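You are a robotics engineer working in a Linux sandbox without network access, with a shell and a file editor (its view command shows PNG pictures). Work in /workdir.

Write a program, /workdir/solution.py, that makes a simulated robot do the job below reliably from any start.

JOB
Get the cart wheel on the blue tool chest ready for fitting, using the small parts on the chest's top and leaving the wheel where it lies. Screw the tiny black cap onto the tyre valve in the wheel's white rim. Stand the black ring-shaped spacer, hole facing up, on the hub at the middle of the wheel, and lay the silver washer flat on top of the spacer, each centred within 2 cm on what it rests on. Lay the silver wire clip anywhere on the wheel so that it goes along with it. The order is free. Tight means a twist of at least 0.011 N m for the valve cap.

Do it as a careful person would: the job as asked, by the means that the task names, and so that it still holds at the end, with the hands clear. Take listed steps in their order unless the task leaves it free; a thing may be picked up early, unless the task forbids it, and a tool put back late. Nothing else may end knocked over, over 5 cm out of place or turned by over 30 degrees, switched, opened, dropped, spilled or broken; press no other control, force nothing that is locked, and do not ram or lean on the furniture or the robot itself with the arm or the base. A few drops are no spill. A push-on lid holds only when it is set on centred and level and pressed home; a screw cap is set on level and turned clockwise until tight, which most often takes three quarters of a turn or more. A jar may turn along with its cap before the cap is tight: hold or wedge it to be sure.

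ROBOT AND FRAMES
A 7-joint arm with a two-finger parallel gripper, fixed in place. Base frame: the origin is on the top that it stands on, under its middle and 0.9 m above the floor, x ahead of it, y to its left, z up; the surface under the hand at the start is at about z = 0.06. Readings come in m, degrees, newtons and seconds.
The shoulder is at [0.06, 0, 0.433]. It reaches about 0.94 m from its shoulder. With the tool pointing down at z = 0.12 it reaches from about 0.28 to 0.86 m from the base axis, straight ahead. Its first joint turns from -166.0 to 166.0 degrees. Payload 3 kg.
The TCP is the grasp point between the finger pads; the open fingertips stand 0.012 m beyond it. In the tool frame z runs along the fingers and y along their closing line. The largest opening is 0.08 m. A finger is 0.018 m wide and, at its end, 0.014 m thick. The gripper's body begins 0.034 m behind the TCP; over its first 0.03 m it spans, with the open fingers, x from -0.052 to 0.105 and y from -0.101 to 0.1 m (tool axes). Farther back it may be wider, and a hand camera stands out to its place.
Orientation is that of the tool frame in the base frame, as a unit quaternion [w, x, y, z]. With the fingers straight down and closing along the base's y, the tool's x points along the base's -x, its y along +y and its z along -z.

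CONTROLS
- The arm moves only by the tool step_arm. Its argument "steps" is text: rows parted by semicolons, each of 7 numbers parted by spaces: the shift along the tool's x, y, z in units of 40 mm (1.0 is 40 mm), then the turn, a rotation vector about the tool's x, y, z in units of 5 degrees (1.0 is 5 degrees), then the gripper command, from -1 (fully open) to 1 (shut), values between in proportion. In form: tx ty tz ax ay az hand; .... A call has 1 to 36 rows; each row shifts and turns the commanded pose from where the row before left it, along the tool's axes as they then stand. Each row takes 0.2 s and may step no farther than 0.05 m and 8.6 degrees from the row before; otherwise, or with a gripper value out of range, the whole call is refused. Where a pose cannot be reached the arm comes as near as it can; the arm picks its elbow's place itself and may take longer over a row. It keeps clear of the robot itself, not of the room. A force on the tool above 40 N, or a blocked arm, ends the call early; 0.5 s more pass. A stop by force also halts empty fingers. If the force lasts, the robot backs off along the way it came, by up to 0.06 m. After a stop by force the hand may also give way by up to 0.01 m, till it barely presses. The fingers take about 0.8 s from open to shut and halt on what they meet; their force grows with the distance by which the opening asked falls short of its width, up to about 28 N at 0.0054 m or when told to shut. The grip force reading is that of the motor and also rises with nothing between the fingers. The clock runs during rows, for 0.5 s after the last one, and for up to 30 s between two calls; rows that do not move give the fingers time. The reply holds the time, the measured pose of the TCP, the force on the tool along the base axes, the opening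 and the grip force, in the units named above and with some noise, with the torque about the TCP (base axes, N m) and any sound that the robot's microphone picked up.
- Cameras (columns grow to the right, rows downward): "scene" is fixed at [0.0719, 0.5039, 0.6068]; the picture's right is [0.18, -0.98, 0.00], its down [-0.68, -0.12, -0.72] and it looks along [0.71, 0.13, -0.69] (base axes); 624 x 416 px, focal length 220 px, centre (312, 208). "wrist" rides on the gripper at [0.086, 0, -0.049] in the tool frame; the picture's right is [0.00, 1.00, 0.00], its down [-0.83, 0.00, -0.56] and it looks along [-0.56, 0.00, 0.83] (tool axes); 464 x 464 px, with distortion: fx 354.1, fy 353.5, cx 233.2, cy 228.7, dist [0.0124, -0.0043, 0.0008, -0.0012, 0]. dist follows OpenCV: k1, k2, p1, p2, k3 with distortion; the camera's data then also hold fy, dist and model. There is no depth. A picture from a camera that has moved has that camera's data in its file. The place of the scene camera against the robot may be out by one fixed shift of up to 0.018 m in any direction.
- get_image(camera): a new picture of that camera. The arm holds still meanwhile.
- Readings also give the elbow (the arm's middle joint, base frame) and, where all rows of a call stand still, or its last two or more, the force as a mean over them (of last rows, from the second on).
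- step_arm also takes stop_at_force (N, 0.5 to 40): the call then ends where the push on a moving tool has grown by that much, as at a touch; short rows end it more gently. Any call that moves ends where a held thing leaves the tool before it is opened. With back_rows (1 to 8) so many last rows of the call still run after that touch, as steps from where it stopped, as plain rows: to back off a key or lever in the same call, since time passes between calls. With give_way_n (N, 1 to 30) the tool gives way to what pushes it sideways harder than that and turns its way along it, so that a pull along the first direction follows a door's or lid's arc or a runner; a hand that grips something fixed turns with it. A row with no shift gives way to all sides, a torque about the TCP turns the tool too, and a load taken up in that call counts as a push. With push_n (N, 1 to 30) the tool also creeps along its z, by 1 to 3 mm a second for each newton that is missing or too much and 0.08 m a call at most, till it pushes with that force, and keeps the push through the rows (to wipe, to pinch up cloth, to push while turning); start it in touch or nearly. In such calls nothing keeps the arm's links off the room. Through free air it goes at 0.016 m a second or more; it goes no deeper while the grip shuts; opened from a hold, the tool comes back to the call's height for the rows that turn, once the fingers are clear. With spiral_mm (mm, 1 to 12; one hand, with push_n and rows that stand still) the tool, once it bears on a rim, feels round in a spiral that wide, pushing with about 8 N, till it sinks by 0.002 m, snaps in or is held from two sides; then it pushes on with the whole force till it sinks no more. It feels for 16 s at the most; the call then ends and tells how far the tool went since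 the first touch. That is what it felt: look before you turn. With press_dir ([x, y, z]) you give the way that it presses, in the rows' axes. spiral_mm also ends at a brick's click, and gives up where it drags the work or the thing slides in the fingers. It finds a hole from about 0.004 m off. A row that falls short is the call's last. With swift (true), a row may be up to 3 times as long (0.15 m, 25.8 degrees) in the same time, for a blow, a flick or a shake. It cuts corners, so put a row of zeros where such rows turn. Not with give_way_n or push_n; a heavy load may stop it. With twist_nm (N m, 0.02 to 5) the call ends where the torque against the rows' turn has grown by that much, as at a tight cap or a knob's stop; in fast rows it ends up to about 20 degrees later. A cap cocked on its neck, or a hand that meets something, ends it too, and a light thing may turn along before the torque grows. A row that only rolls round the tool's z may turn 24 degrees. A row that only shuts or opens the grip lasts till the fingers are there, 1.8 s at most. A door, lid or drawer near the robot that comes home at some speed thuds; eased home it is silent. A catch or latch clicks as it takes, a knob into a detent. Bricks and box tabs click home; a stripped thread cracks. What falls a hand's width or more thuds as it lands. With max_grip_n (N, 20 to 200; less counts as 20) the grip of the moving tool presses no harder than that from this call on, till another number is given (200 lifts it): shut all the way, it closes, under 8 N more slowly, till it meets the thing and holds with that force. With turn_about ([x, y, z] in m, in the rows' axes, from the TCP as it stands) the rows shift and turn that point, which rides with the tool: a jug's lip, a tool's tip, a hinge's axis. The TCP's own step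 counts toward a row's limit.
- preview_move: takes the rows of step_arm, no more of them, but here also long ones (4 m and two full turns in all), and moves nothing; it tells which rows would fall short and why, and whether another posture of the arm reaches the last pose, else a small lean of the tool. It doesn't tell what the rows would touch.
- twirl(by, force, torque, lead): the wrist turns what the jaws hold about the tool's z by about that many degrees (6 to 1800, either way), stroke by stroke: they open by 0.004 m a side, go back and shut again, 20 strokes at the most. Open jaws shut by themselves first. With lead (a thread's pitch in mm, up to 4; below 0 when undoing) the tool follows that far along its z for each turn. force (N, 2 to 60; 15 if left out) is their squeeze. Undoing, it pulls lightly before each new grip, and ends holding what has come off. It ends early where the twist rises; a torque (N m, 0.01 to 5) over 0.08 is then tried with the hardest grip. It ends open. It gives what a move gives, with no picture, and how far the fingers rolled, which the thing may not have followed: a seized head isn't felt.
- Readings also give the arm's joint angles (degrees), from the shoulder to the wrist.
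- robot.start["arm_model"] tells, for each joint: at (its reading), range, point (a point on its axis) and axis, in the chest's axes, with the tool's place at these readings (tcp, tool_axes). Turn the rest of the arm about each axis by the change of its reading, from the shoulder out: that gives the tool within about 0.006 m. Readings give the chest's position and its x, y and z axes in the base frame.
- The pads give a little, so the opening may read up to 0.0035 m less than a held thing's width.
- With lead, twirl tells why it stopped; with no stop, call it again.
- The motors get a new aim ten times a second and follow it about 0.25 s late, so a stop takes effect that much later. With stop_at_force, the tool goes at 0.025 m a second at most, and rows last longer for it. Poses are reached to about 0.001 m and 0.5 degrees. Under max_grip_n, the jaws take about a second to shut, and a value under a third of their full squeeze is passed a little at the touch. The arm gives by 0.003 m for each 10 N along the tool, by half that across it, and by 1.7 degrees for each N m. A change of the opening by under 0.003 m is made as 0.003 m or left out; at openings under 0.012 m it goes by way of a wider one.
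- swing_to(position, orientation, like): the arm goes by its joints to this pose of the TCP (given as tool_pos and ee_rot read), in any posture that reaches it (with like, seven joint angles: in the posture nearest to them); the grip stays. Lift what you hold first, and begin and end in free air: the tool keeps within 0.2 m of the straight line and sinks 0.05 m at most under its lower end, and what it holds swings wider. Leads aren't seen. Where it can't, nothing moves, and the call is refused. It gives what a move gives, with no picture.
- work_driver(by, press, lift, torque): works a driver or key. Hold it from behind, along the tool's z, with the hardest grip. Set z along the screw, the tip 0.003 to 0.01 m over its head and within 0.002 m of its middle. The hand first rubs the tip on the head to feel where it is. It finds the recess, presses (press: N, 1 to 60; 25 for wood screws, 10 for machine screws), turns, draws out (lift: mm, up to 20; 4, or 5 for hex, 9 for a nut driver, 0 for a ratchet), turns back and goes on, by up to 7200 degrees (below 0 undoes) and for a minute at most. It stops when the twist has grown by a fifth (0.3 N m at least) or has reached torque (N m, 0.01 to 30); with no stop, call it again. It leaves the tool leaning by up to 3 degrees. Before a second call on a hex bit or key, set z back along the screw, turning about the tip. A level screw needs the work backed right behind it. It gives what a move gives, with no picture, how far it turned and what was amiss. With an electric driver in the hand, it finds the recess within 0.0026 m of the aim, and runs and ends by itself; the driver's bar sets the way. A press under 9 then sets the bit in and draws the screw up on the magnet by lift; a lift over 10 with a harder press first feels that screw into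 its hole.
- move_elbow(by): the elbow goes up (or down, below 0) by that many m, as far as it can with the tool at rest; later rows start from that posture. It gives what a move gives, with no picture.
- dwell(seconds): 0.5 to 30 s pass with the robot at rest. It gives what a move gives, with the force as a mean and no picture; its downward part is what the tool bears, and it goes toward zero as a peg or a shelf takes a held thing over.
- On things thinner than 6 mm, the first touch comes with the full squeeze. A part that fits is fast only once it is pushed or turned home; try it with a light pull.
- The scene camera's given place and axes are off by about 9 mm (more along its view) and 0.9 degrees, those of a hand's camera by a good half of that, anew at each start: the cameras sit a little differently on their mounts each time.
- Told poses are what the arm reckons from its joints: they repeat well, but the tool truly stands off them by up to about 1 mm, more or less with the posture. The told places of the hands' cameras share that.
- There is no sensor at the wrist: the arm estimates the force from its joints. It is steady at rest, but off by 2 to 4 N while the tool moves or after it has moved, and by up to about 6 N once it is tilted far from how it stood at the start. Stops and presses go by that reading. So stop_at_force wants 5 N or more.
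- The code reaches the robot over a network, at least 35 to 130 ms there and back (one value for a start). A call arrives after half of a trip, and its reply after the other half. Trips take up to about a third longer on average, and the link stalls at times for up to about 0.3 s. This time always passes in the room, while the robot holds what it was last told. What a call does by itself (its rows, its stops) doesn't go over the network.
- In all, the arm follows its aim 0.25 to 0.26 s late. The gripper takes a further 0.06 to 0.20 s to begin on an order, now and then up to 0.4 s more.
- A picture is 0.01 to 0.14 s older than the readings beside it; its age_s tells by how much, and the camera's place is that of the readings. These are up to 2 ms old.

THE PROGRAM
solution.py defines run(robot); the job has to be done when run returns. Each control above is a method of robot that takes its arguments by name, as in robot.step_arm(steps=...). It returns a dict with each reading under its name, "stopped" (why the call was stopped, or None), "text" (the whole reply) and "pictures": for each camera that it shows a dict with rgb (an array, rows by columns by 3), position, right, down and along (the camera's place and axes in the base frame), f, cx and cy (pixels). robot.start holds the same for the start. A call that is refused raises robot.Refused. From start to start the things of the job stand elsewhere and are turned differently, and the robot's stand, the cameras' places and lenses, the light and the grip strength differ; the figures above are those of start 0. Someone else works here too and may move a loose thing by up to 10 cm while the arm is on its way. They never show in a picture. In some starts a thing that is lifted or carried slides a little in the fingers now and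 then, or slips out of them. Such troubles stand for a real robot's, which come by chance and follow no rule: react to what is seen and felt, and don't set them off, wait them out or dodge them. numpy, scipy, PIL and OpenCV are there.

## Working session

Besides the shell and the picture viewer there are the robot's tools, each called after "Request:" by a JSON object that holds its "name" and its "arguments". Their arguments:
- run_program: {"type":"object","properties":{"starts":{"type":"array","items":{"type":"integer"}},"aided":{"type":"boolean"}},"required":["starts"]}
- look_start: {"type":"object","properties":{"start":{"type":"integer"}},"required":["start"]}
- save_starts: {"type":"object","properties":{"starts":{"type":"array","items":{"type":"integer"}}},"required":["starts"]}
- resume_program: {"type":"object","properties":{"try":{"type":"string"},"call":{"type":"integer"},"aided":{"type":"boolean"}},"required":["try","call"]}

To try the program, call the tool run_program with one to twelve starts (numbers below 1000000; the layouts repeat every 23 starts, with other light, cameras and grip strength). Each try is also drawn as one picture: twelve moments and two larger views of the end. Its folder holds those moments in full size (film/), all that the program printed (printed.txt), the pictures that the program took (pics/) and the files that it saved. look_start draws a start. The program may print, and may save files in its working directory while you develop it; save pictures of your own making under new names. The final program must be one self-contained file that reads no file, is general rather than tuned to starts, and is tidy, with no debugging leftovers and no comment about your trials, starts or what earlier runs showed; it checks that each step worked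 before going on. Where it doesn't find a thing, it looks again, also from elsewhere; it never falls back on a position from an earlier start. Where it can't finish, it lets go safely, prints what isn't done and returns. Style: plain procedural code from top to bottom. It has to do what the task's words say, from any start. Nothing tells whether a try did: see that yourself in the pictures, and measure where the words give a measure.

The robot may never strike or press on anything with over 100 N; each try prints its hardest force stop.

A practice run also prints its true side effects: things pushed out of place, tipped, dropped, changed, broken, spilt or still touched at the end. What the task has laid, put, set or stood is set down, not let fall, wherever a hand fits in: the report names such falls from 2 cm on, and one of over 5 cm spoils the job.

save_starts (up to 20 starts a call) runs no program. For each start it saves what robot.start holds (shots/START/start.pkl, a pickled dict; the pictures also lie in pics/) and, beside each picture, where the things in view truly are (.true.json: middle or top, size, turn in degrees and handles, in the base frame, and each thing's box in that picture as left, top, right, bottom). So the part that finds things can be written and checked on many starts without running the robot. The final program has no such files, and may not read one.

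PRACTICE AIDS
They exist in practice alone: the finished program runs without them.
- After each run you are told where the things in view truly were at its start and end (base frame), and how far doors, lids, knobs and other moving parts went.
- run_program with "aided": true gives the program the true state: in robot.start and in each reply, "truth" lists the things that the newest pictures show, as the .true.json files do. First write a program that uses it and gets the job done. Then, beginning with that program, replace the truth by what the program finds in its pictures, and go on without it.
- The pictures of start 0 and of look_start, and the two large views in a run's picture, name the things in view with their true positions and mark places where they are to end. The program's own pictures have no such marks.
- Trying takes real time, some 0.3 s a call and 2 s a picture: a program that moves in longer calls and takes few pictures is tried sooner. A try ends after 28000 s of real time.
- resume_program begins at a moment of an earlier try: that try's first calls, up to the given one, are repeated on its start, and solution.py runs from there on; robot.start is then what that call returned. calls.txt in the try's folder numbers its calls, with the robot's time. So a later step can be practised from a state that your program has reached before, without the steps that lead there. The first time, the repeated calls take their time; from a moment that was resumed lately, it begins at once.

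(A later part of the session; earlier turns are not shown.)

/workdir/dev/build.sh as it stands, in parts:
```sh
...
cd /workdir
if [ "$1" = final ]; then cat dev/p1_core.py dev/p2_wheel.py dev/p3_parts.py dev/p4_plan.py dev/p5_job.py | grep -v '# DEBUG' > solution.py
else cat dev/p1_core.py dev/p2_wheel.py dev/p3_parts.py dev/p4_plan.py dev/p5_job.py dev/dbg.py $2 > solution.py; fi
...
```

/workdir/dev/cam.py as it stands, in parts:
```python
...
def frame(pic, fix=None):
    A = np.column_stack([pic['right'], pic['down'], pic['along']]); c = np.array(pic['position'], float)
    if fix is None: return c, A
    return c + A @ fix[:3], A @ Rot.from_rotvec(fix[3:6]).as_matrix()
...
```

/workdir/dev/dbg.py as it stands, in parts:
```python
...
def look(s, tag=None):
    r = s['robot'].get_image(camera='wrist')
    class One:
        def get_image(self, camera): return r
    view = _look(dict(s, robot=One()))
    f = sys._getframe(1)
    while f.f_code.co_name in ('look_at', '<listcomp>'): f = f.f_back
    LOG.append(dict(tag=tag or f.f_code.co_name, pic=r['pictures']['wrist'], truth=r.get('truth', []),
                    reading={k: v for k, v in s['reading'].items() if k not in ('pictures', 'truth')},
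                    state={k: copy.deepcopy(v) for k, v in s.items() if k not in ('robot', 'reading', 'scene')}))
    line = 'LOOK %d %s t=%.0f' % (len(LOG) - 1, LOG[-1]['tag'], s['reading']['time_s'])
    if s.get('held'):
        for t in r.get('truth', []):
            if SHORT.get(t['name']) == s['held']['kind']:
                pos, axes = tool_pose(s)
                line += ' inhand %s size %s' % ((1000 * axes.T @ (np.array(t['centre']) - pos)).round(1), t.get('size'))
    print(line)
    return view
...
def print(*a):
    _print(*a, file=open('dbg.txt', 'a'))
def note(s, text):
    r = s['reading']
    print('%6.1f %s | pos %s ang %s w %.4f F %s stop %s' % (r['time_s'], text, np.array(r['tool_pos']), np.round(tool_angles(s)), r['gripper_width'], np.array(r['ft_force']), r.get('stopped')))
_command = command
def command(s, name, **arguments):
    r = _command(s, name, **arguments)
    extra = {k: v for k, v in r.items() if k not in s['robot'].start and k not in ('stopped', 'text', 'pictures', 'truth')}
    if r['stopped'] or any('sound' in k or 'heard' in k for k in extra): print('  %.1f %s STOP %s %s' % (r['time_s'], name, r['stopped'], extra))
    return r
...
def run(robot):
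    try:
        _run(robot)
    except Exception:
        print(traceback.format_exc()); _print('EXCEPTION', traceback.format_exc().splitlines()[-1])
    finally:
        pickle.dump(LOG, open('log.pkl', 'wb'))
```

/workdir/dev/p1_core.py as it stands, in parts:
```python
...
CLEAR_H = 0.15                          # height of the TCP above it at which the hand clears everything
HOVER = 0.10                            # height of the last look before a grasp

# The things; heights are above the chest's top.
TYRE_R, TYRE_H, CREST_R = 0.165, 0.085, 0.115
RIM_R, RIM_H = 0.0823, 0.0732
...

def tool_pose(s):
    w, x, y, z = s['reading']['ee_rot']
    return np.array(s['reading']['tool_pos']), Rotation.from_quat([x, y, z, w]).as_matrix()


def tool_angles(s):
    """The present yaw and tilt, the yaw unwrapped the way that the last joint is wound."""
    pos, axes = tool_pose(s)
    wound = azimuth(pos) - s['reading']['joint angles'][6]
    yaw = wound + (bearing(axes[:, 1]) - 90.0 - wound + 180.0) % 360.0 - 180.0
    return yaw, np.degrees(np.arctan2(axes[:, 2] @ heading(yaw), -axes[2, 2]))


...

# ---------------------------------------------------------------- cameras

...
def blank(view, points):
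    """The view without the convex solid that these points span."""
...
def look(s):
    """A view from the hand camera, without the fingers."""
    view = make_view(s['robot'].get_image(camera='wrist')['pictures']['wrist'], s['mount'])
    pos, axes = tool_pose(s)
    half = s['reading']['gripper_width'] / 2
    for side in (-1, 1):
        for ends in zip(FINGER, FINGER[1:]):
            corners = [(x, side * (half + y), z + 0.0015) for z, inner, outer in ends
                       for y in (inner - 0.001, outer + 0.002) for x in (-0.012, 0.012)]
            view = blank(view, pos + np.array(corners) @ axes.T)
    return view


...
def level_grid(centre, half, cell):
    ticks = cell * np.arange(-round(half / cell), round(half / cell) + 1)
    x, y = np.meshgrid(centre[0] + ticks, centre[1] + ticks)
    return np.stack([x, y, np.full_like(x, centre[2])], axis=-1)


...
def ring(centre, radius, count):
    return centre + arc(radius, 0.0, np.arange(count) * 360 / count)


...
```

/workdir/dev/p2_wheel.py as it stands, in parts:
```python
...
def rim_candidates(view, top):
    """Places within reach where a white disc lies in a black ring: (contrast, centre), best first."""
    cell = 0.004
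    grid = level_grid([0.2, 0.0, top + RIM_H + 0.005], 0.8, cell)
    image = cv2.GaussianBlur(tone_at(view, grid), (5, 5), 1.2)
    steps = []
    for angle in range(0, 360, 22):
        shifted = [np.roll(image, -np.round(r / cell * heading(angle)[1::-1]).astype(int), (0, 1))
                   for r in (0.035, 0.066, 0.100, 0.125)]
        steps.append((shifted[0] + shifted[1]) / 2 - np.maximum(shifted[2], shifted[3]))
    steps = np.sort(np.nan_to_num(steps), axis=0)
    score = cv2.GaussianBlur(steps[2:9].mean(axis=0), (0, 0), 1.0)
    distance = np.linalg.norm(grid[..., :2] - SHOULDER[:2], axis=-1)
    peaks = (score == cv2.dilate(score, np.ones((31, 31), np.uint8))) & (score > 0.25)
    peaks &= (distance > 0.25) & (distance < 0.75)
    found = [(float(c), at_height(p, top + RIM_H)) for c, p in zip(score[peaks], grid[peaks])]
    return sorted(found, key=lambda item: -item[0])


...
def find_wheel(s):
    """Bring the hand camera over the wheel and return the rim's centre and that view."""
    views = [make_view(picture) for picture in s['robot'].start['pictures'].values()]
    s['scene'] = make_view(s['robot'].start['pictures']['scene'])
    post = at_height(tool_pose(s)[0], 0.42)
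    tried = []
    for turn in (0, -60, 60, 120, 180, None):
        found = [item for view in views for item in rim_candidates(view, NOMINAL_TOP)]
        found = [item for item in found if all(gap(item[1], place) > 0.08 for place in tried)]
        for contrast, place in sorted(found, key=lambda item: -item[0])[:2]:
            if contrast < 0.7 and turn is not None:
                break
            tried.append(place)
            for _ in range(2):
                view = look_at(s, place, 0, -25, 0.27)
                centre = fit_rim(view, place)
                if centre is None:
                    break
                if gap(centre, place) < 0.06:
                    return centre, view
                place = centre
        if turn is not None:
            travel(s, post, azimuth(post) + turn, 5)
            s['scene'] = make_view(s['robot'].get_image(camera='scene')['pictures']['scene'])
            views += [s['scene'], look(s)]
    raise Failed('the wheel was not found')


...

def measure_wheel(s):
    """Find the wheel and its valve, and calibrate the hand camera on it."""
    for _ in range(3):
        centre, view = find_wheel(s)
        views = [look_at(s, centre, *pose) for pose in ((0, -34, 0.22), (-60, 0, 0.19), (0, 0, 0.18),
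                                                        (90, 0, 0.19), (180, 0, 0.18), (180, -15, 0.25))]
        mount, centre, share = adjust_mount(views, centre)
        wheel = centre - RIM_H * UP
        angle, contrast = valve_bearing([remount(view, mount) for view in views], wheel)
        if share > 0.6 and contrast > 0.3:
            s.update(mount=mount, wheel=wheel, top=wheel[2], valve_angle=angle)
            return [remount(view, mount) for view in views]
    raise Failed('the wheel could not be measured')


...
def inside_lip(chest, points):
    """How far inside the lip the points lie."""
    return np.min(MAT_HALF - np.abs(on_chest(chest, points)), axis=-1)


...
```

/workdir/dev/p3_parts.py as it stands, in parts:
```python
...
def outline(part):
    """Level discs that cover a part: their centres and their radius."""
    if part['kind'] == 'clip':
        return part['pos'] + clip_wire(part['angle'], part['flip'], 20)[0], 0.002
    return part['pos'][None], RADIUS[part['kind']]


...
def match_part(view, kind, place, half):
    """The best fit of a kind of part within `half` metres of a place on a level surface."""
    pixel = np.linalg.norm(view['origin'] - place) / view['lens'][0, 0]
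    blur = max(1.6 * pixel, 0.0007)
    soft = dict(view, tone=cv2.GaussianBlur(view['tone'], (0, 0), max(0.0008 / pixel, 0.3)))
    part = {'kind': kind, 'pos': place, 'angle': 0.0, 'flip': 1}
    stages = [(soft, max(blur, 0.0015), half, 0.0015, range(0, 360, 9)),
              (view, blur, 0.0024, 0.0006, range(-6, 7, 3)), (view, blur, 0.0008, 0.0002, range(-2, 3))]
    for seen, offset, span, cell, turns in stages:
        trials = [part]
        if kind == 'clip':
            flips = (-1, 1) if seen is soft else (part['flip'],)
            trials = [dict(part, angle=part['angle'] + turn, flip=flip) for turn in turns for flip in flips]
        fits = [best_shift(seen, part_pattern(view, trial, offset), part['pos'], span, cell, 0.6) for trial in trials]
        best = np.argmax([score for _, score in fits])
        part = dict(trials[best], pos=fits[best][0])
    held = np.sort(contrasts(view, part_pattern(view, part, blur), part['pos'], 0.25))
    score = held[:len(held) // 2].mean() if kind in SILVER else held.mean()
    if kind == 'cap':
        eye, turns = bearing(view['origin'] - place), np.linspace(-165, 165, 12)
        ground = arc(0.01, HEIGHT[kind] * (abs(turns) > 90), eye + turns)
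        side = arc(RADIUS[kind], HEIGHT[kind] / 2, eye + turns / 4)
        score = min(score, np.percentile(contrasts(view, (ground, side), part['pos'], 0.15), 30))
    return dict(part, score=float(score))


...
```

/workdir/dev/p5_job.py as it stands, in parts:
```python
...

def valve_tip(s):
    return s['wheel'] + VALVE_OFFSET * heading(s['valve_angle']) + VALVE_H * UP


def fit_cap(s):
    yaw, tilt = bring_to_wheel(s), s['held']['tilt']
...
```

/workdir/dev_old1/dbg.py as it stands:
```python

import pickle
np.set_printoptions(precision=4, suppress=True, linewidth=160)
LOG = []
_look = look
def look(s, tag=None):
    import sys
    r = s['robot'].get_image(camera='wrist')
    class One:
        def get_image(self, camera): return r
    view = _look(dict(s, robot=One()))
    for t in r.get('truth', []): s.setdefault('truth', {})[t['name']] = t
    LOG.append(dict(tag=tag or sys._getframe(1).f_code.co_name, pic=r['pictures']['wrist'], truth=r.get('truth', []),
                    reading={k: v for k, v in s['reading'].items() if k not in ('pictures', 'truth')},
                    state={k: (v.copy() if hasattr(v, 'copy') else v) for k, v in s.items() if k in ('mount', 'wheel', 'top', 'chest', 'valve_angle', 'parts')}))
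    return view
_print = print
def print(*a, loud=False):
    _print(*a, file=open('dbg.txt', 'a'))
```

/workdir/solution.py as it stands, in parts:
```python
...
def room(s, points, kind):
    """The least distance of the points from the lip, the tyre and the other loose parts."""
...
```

```bash
cd /workdir && cp -r dev dev_old2 && python - <<'E'
c=open('dev/p1_core.py').read()
tail=c[c.index('# ---------------------------------------------------------------- cameras'):]
head='''"""Get the cart wheel ready for fitting: valve cap, spacer, washer and wire clip.

Lengths are in metres and angles in degrees, in the base frame. A pose of the hand is
[x, y, z, yaw, tilt]: yaw is the heading that the hand camera looks toward, and tilt leans the
fingers toward that heading. The dict `s` holds all that is known during a run. A part is a dict
with its kind, the point on the ground under its middle (pos), the way it rests (stance) and the
heading of its length (angle).
"""
import itertools

import cv2
import numpy as np
from scipy.ndimage import gaussian_filter1d, maximum_filter1d
from scipy.optimize import least_squares
from scipy.spatial.transform import Rotation

# The robot.
SHOULDER = np.array([0.06, 0.0, 0.433])
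ARM_LENGTH = 0.7194                     # shoulder to wrist centre, stretched
WRIST_BACK, WRIST_ASIDE = 0.207, 0.088  # wrist centre, from the TCP
TURNS = (-110, 205)                     # yaws that the last joint allows, from the arm's heading
TIP, PAD = 0.0125, 0.009                # fingertips beyond the TCP; half a finger's width
FINGER = ((TIP, 0.0, 0.014), (-0.010, 0.0, 0.016), (-0.034, 0.012, 0.040))   # z, inner y, outer y
CAMERA_AT = np.array([0.086, 0.0, -0.049])
CAMERA_ALONG = np.array([-0.562, 0.0, 0.827])

# The chest and the wheel; heights are above the chest's top.
NOMINAL_TOP = 0.06
MAT_HALF, LIP_W, LIP_H = np.array([0.332, 0.221]), 0.008, 0.010
CLEAR_H = 0.15                          # with the TCP this high the hand clears everything
TYRE_R, TYRE_H, CREST_R = 0.166, 0.085, 0.12
RIM_R, RIM_H = 0.0823, 0.0732
HUB_R, HUB_H, BORE_R = 0.0163, 0.082, 0.0087
VALVE_OFFSET, VALVE_H, VALVE_R = 0.052, 0.0725, 0.006
WHEEL_SHAPE = 0.001 * np.array([        # radius and height, from the hub over the dish to the tread
    (16.3, 82), (16.4, 47), (75, 47), (78, 72), (90, 76.8), (100, 81.7), (110, 85), (135, 85),
    (141, 81.5), (151, 74), (159, 68), (166, 55), (166.1, 0)]).T

# The small parts.
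RADIUS = {'cap': 0.00475, 'spacer': 0.012, 'washer': 0.015, 'clip': 0.0065}   # clip: half its waist
HEIGHT = {'cap': 0.012, 'spacer': 0.022, 'washer': 0.002, 'clip': 0.0026}
FLAT = ('washer', 'clip')               # these are silver; the others are black
HOLE_R = 0.0084                         # of the spacer and of the washer
CLIP_WIRE = 0.001 * np.array([          # from the middle of its waist
    (-21.3, -5.3), (17.0, -5.1), (23.4, -3.1), (26.2, 2.4), (23.3, 7.9), (16.7, 7.9), (9.4, -0.2),
    (7.5, -0.2), (5.0, 2.8), (-1.8, 5.3), (-12.0, 4.4), (-19.8, 9.2)])

UP = np.array([0.0, 0.0, 1.0])
RISE = np.array([0.0, 0.0, 1.0, 0.0, 0.0])


class Failed(Exception):
    """A step could not be carried out."""


# ---------------------------------------------------------------- moving

def heading(angle):
    return np.array([np.cos(np.radians(angle)), np.sin(np.radians(angle)), 0.0])


def bearing(vector):
    return np.degrees(np.arctan2(vector[1], vector[0]))


def azimuth(point):
    return bearing(point[:2] - SHOULDER[:2])


def gap(a, b):
    """Level distance between points."""
    return np.linalg.norm(a[..., :2] - b[..., :2], axis=-1)


def at_height(point, z):
    return np.array([point[0], point[1], z])


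def attitude(yaw, tilt):
    return Rotation.from_euler('ZY', [yaw, 180.0 - tilt], degrees=True).as_matrix()


def on_hand(pose, points):
    """Where points that are given in the tool's axes lie at this pose."""
    return pose[:3] + points @ attitude(*pose[3:]).T


def pose_for(tool_point, point, yaw, tilt):
    """The pose that brings a point of the tool to a point in the room."""
    return np.r_[point - attitude(yaw, tilt) @ tool_point, yaw, tilt]


def tool_frame(s):
    w, x, y, z = s['reading']['ee_rot']
    return np.array(s['reading']['tool_pos']), Rotation.from_quat([x, y, z, w]).as_matrix()


def hand_pose(s):
    """The present pose, its yaw unwrapped the way that the last joint is wound."""
    pos, axes = tool_frame(s)
    wound = azimuth(pos) - s['reading']['joint angles'][6]
    yaw = wound + (bearing(axes[:, 1]) - 90.0 - wound + 180.0) % 360.0 - 180.0
    return np.r_[pos, yaw, np.degrees(np.arctan2(axes[:, 2] @ heading(yaw), -axes[2, 2]))]


def command(s, name, **arguments):
    s['reading'] = getattr(s['robot'], name)(**arguments)
    return s['reading']


def send_rows(s, rows, **options):
    hand = np.clip(1.0 - s['opening'] / 0.04, -1.0, 1.0)
    steps = '; '.join(' '.join('%.5f' % v for v in [*row, hand]) for row in rows)
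    return command(s, 'step_arm', steps=steps, **options)


def move(s, *poses, step=0.04, **options):
    """Go through these poses in straight lines. Returns why the move was stopped, or None."""
    pos, axes = s['aim'] or tool_frame(s)
    last, rows = np.r_[pos, hand_pose(s)[3:]], []
    for pose in poses:
        count = np.ceil(max(np.linalg.norm((pose - last)[:3]) / step, np.linalg.norm((pose - last)[3:]) / 7.5, 1))
        for last in np.linspace(last, pose, int(count) + 1)[1:]:
            after = attitude(*last[3:])
            turn = Rotation.from_matrix(axes.T @ after).as_rotvec(degrees=True)
            rows.append([*(axes.T @ (last[:3] - pos) / 0.04), *(turn / 5.0)])
            pos, axes = last[:3], after
    for first in range(0, len(rows), 36):
        reading = send_rows(s, rows[first:first + 36], **options)
        stopped = reading['stopped'] or next((key for key in reading if key.startswith('out of reach')), None)
        if stopped:
            s['aim'] = None
            return stopped
    # The rows add up on the commanded pose, which is tracked and kept near the measured one.
    reached, reached_axes = tool_frame(s)
    lag = Rotation.from_matrix(axes.T @ reached_axes).as_rotvec()
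    s['aim'] = (pos + 0.3 * (reached - pos), axes @ Rotation.from_rotvec(0.3 * lag).as_matrix())
    return None


def go(s, *poses, **options):
    """A move that has to arrive."""
    stopped = move(s, *poses, **options)
    if stopped:
        raise Failed('a move was ' + stopped.split(';')[0])


def set_opening(s, opening, **options):
    s['opening'] = opening
    send_rows(s, [[0.0] * 6], **options)


def reach_left(pose):
    """How much farther the arm could stretch with the hand in this pose."""
    along = attitude(*pose[3:])[:, 2]
    back = pose[:3] - WRIST_BACK * along - SHOULDER
    return ARM_LENGTH - np.hypot(back @ along, np.linalg.norm(np.cross(back, along)) - WRIST_ASIDE)


def within_reach(pose, spare):
    """The pose, drawn toward the robot till the arm has this much reach to spare."""
    for _ in range(60):
        if reach_left(pose) < spare:
            pose = pose - 0.005 * np.r_[heading(azimuth(pose)), 0.0, 0.0]
    return pose


def travel(s, pose):
    """Go to a pose through free air: up, across and down, turning well within reach."""
    here = hand_pose(s)
    swing = np.linalg.norm((pose - here)[3:])
    if gap(here, pose) < 0.015 and swing < 6:
        return go(s, pose)
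    start, end = (p + max(s['top'] + CLEAR_H - p[2], 0.0) * RISE for p in (here, pose))
    across = [within_reach(p, 0.01) for p in np.linspace(start, end, int(swing / 21) + 2)[1:-1]]
    return go(s, start, *across, end, pose)


'''
tail=tail.replace('''    pos, axes = tool_pose(s)
    half = s['reading']['gripper_width'] / 2''','''    half = s['reading']['gripper_width'] / 2''').replace("view = blank(view, pos + np.array(corners) @ axes.T)\n    return view\n",'''view = blank(view, on_hand(hand_pose(s), np.array(corners)))
    return view


def look_at(s, point, turn, tilt, distance):
    """A view of a point; `turn` is the yaw counted from the heading of the arm."""
    pose = pose_for(CAMERA_AT + distance * CAMERA_ALONG, point, azimuth(point) + turn, tilt)
    travel(s, within_reach(pose, 0.015))
    return look(s)
''')
open('dev/p1_core.py','w').write(head+tail)
w=open('dev/p2_wheel.py').read()
w=w.replace("post = at_height(tool_pose(s)[0], 0.42)","post = at_height(hand_pose(s), 0.42)").replace("travel(s, post, azimuth(post) + turn, 5)","travel(s, np.r_[post, azimuth(post) + turn, 5])")
w=w.replace("distance = np.linalg.norm(grid[..., :2] - SHOULDER[:2], axis=-1)","distance = gap(grid, SHOULDER)")
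w=w.replace('''def measure_wheel(s):''','''def valve_tip(s):
    return s['wheel'] + VALVE_OFFSET * heading(s['valve_angle']) + VALVE_H * UP


def measure_wheel(s):''')
open('dev/p2_wheel.py','w').write(w)
E
sed -i 's/SILVER = .*//; s/SILVER/FLAT/g' dev/p3_parts.py
cat > dev/p4_plan.py <<'E'


# ---------------------------------------------------------------- room for the hand

def hand_points(opening):
    """Points on the fingers, and on the gripper's body, its camera and the wrist, in the tool's axes."""
    fingers = [(x, side * (opening / 2 + y), z) for side in (-1, 1) for z, inner, outer in FINGER
               for y in np.linspace(inner, outer, 4) for x in np.linspace(-PAD, PAD, 5)]
    palm = itertools.product(np.linspace(-0.032, 0.032, 5), np.linspace(-0.102, 0.102, 15), (-0.034, -0.064))
    spine = [(x, y, z) for y in np.linspace(-0.03, 0.03, 5) for x, z in (
        (-0.052, -0.085), (-0.052, -0.064), (-0.052, -0.044), (-0.042, -0.044), (0.046, -0.05), (0.06, -0.05),
        (0.075, -0.034), (0.09, -0.045), (0.105, -0.056), (0.105, -0.08))]
    return np.array(fingers), np.vstack([list(palm), spine, ring(-0.1 * UP, 0.055, 12), ring(-0.16 * UP, 0.115, 24)])


def skyline(s, points, margin, kind):
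    """The height of whatever stands within a margin of these points, the part of this kind apart."""
    radial = gap(points, s['wheel'])
    heights = [s['top'] + np.interp(radial + aside, *WHEEL_SHAPE) - abs(aside) for aside in (-margin, 0.0, margin)]
    heights.append(s['top'] + LIP_H * (inside_lip(s['chest'], points) < margin))
    posts = [(valve_tip(s)[None], VALVE_R, valve_tip(s)[2] + 0.006 * ('cap' in s['done']))]
    posts += [(*outline(part), part['pos'][2] + stature(part)) for part in s['parts'].values() if part['kind'] != kind]
    for centres, radius, top in posts:
        heights.append(np.where(gap(points[:, None], centres).min(axis=1) < radius + margin, top, -np.inf))
    return np.max(heights, axis=0)


def lift_needed(s, pose, points, margin, kind):
    """How much higher the hand has to be for these points of it to clear what stands around."""
    points = on_hand(pose, points)
    return np.max(skyline(s, points, margin, kind) - points[:, 2])


def fits(s, pose, opening, margin, kind):
    """Whether the hand can come down to this pose from above."""
    if not TURNS[0] <= pose[3] - azimuth(pose) <= TURNS[1]:
        return False
    if min(reach_left(pose), reach_left(pose + HOVER * RISE)) < 0.002 + margin:
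        return False
    fingers, body = hand_points(opening)
    return (lift_needed(s, pose, fingers, margin, kind) < 0.0005
            and lift_needed(s, pose, body, margin, kind) < -0.004)


def yaws_along(angle, place):
    """The yaws within the last joint's range that point along a line, either way."""
    return [yaw for yaw in angle % 180 + np.arange(-360, 361, 180) if TURNS[0] <= yaw - azimuth(place) <= TURNS[1]]


def grip_point(part, tilt, lift):
    """Where a part's pos is, in the tool's axes, with the pads centred on it and their lowest corner this high."""
    axes = attitude(0.0, tilt)
    pad = np.array(list(itertools.product(np.linspace(-PAD, PAD, 19), [0.0], np.linspace(-0.01, TIP, 24)))) @ axes.T
    foot = pad[:, 2].min() - lift
    touch = stature(part) / 2 + 0.001 if part['stance'] == 'lying' else stature(part)
    return axes.T @ at_height(pad[pad[:, 2] - foot < max(touch, lift + 0.001)].mean(axis=0), foot)


def plan_grasp(s, part, liked_turn):
    """The most upright grasp that reaches a part and leaves room round the hand, or None."""
    kind, away = part['kind'], azimuth(part['pos'])
    ways = [(away + turn, 2 * RADIUS[kind], 0) for turn in range(TURNS[0], TURNS[1], 10)]
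    if kind == 'clip' or part['stance'] == 'lying':
        length = 0.049 if kind == 'clip' else HEIGHT[kind]
        ways = [(yaw, width, cost) for turn, width, cost in ((0, 2 * RADIUS[kind], 0), (90, length, 30))
                for yaw in yaws_along(part['angle'] + turn, part['pos'])]
    lifts = [0.0] if kind in FLAT else [0.0015] if part['stance'] == 'lying' else [0.002, 0.45 * HEIGHT[kind]]
    options = itertools.product(ways, range(-48, 33, 2), lifts, (0.0, -0.006, 0.006),
                                ((0.006, 0.007, 0), (0.005, 0.004, 10), (0.003, 0.002, 25)))

    def cost(option):
        (yaw, _, way_cost), tilt, lift, shift, (_, _, squeeze_cost) = option
        return abs(tilt) + 0.03 * abs(yaw - away - liked_turn) + way_cost + 1000 * lift + 3000 * abs(shift) + squeeze_cost
    points = {(tilt, lift): grip_point(part, tilt, lift) for tilt in range(-48, 33, 2) for lift in lifts}
    for (yaw, width, _), tilt, lift, shift, (play, margin, _) in sorted(options, key=cost):
        point = points[tilt, lift] + shift * attitude(0.0, tilt)[0]
        pose = pose_for(point, part['pos'], yaw, tilt)
        if fits(s, pose, width + 2 * play, margin, kind):
            return {'part': part, 'pose': pose, 'point': point, 'width': width, 'opening': width + 2 * play}
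    return None


def plan_turn(s, part, margin):
    """A grasp from one side, and the tilt to the other side that gives a part a quarter turn; or None.

    The end that a lying part's angle points to goes up.
    """
    kind, lying = part['kind'], part['stance'] == 'lying'
    middle, opening = stature(part) / 2, 2 * RADIUS[kind] + 0.01
    yaws = yaws_along(part['angle'], part['pos']) if lying else azimuth(part['pos']) + np.arange(-100, 201, 15)
    for (back, front), yaw in itertools.product(((-48, 32), (-42, 26)), yaws):
        first, second = (front, back) if lying and heading(yaw) @ heading(part['angle']) < 0 else (back, front)
        lean = np.sin(np.radians(first))
        point = np.array([np.sign(lean) * max(PAD - (middle - 0.001) / abs(lean), 0.0), 0.0, TIP - 0.004 * (kind == 'spacer')])
        poses = [pose_for(point, part['pos'] + height * UP, yaw, tilt)
                 for height, tilt in ((middle, first), (middle + 0.008, 0.0), (middle + 0.004, second))]
        if all(fits(s, pose, opening, margin, kind) for pose in poses):
            return {'part': part, 'pose': poses[0], 'point': point, 'width': 2 * RADIUS[kind],
                    'opening': opening, 'second': second}
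    return None


def free_place(s, grasp):
    """The nearest clear place on the mat for a held part, and the hand's pose that sets it there.

    A part that has to be turned over gets a place and a heading that allow it.
    """
    part, (yaw, tilt) = grasp['part'], grasp['pose'][3:]
    places = level_grid(at_height(s['chest'], s['top']), 0.4, 0.02).reshape(-1, 3)
    clear = (skyline(s, places, 0.06, part['kind']) < s['top'] + 0.001) & (gap(places, SHOULDER) < 0.77)
    places = places[clear & (gap(places, SHOULDER) > 0.4)]
    for place in places[np.argsort(gap(places, part['pos']))]:
        for turn in (0, 30, -30, 60, -60, 90, -90, 135, -135, 180, -180):
            pose = pose_for(grasp['point'], place, yaw + turn, tilt)
            moved = dict(part, pos=place, angle=part['angle'] + turn)
            if fits(s, pose, grasp['opening'], 0.008, part['kind']) and (
                    part['stance'] == 'upright' or plan_turn(s, moved, 0.014)):
                return moved, pose
    raise Failed('there is no free place for it on the chest')


# ---------------------------------------------------------------- handling

def holding(s):
    return s['held'] is not None and abs(s['reading']['gripper_width'] - s['held']['width'] + 0.0015) < 0.003


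def lower(s, pose, beyond=0.004):
    """Go down to where a touch is expected, gently at the end; returns how far above it the touch came."""
    stopped = hand_pose(s)[2] > pose[2] + 0.007 and move(s, pose + 0.004 * RISE, step=0.005, stop_at_force=7)
    stopped = stopped or move(s, pose - beyond * RISE, step=0.0015, stop_at_force=5)
    if s['held'] and not holding(s):
        raise Failed('it slipped from the fingers')
    return hand_pose(s)[2] - pose[2] if stopped else None


def grip(s, grasp):
    """Come down round a part and close the fingers on it."""
    pose, kind = grasp['pose'], grasp['part']['kind']
    s['opening'] = grasp['opening']
    travel(s, pose + HOVER * RISE)
    go(s, pose + 0.003 * (kind in FLAT) * RISE, step=0.005, stop_at_force=8)
    if kind in FLAT:
        # The fingertips are on the ground once the hand stays behind its aim.
        for depth in (0.0015, 0.003, 0.0045):
            go(s, pose - depth * RISE, step=0.002)
            above = hand_pose(s)[2] - pose[2]
            if above + depth > 0.0012:
                break
        go(s, pose + above * RISE)
    set_opening(s, 0.0, max_grip_n=200 if kind in FLAT else 20)
    s['held'] = grasp
    note(s, 'gripped')  # DEBUG
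    if not holding(s):
        raise Failed('the fingers missed it')
    if kind not in FLAT:
        set_opening(s, 0.0, max_grip_n=200)


def carry(s, pose):
    """Take the held part to just above a pose, going no higher than the things on the way ask for."""
    grasp, start = s['held'], hand_pose(s)
    part = grasp['part']
    centres, radius = outline(part)
    load = (np.vstack([ring(centre, radius, 8) for centre in centres]) - grasp['pose'][:3]) @ attitude(*grasp['pose'][3:])
    points = np.vstack([*hand_points(grasp['width']), load])
    way = np.linspace(start, pose, 3 * int(max(gap(start, pose) / 0.03, abs(pose[3] - start[3]) / 7) + 1) + 1)
    way = np.array([within_reach(p, 0.002) for p in way])
    heights = maximum_filter1d([p[2] + lift_needed(s, p, points, 0.008, part['kind']) + 0.008 for p in way], 5)
    for i, j in itertools.combinations(range(len(way)), 2):
        heights[i:j + 1] = np.maximum(heights[i:j + 1], np.linspace(heights[i], heights[j], j - i + 1))
    way[:, 2] = heights
    go(s, *way[::3], step=0.045)
    if not holding(s):
        raise Failed('it slipped from the fingers')


def back_off(s):
    """Raise the hand clear of what it has just touched."""
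    pose = within_reach(hand_pose(s) + 0.03 * RISE, 0.001)
    if all(move(s, pose, step=0.01) for _ in range(3)):
        raise Failed('the hand is stuck')


def let_go(s):
    set_opening(s, s['reading']['gripper_width'] + 0.009)
    s['held'] = None
    back_off(s)


def set_down(s, pose):
    """Lower the held part till it rests, at about this pose of the hand, and let go."""
    touch = lower(s, pose, 0.005)
    note(s, 'touch %s' % touch)  # DEBUG
    if touch is None or touch > 0.012:
        raise Failed('it did not come to rest where it should')
    let_go(s)


def shift_to_mat(s):
    """Set the held part down at a free place on the mat."""
    moved, pose = free_place(s, s['held'])
    carry(s, pose)
    set_down(s, pose)
    s['parts'][moved['kind']] = moved


def turn_over(s, grasp):
    """Give a part a quarter turn: from lying to standing, or from upside down to lying."""
    part, (yaw, first), second = grasp['part'], grasp['pose'][3:], grasp['second']
    lying = part['stance'] == 'lying'
    turned = dict(part, stance='upright' if lying else 'lying', angle=yaw + 180 * (second < first))
    grip(s, grasp)
    pivot = part['pos'] + (stature(part) / 2 + 0.008) * UP
    go(s, *[pose_for(grasp['point'], pivot, yaw, tilt) for tilt in np.linspace(first, second, 13)])
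    set_down(s, pose_for(grasp['point'], part['pos'] + (stature(turned) / 2 + 0.001) * UP, yaw, second))
    s['parts'][part['kind']] = turned
E
python - <<'E'
p=open('/workdir/dev/p3_parts.py').read()
p=p.replace('''    return part['pos'][None], RADIUS[part['kind']]
''','''    return part['pos'][None], np.hypot(RADIUS[part['kind']], HEIGHT[part['kind']] / 2 * (part['stance'] == 'lying'))


def stature(part):
    return 2 * RADIUS[part['kind']] if part['stance'] == 'lying' else HEIGHT[part['kind']]
''').replace("'angle': 0.0, 'flip': 1}","'stance': 'upright', 'angle': 0.0, 'flip': 1}")
open('/workdir/dev/p3_parts.py','w').write(p)
c=open('/workdir/dev/p1_core.py').read()
c=c.replace("TYRE_R, TYRE_H","HOVER = 0.10                            # height of the last look before a grasp\nTYRE_R, TYRE_H",1)
open('/workdir/dev/p1_core.py','w').write(c)
d=open('/workdir/dev/dbg.py').read()
d=d.replace("tool_pose(s)","tool_frame(s)").replace("np.round(tool_angles(s))","np.round(hand_pose(s)[3:])").replace("s['held']['kind']","s['held']['part']['kind']").replace("' inhand %s size %s' % ((1000 * axes.T @ (np.array(t['centre']) - pos)).round(1), t.get('size'))","' inhand %s want %s tilt %s' % ((1000 * axes.T @ (np.array(t['centre']) - pos)).round(1), (1000*s['held']['point']).round(1), t.get('tilt'))")
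d=d.replace("r.get('stopped')))","short(r.get('stopped'))))").replace("print('  %.1f %s STOP %s %s' % (r['time_s'], name, r['stopped'], extra))","print('  %.1f %s STOP %s %s' % (r['time_s'], name, short(r['stopped']), {k: v for k, v in extra.items() if k in ('heard', 'fingers rolled') or 'went' in k}))")
d=d.replace("def note(s, text):","def short(t): return t and t.split(';')[0].replace('the force on the tool changed by as much as was asked', 'touch').replace('stopped in ', '')[:70]\ndef note(s, text):")
d=d.replace("or any('sound' in k or 'heard' in k for k in extra)","or 'heard' in extra")
open('/workdir/dev/dbg.py','w').write(d)
E
```

```text
(no output)
```

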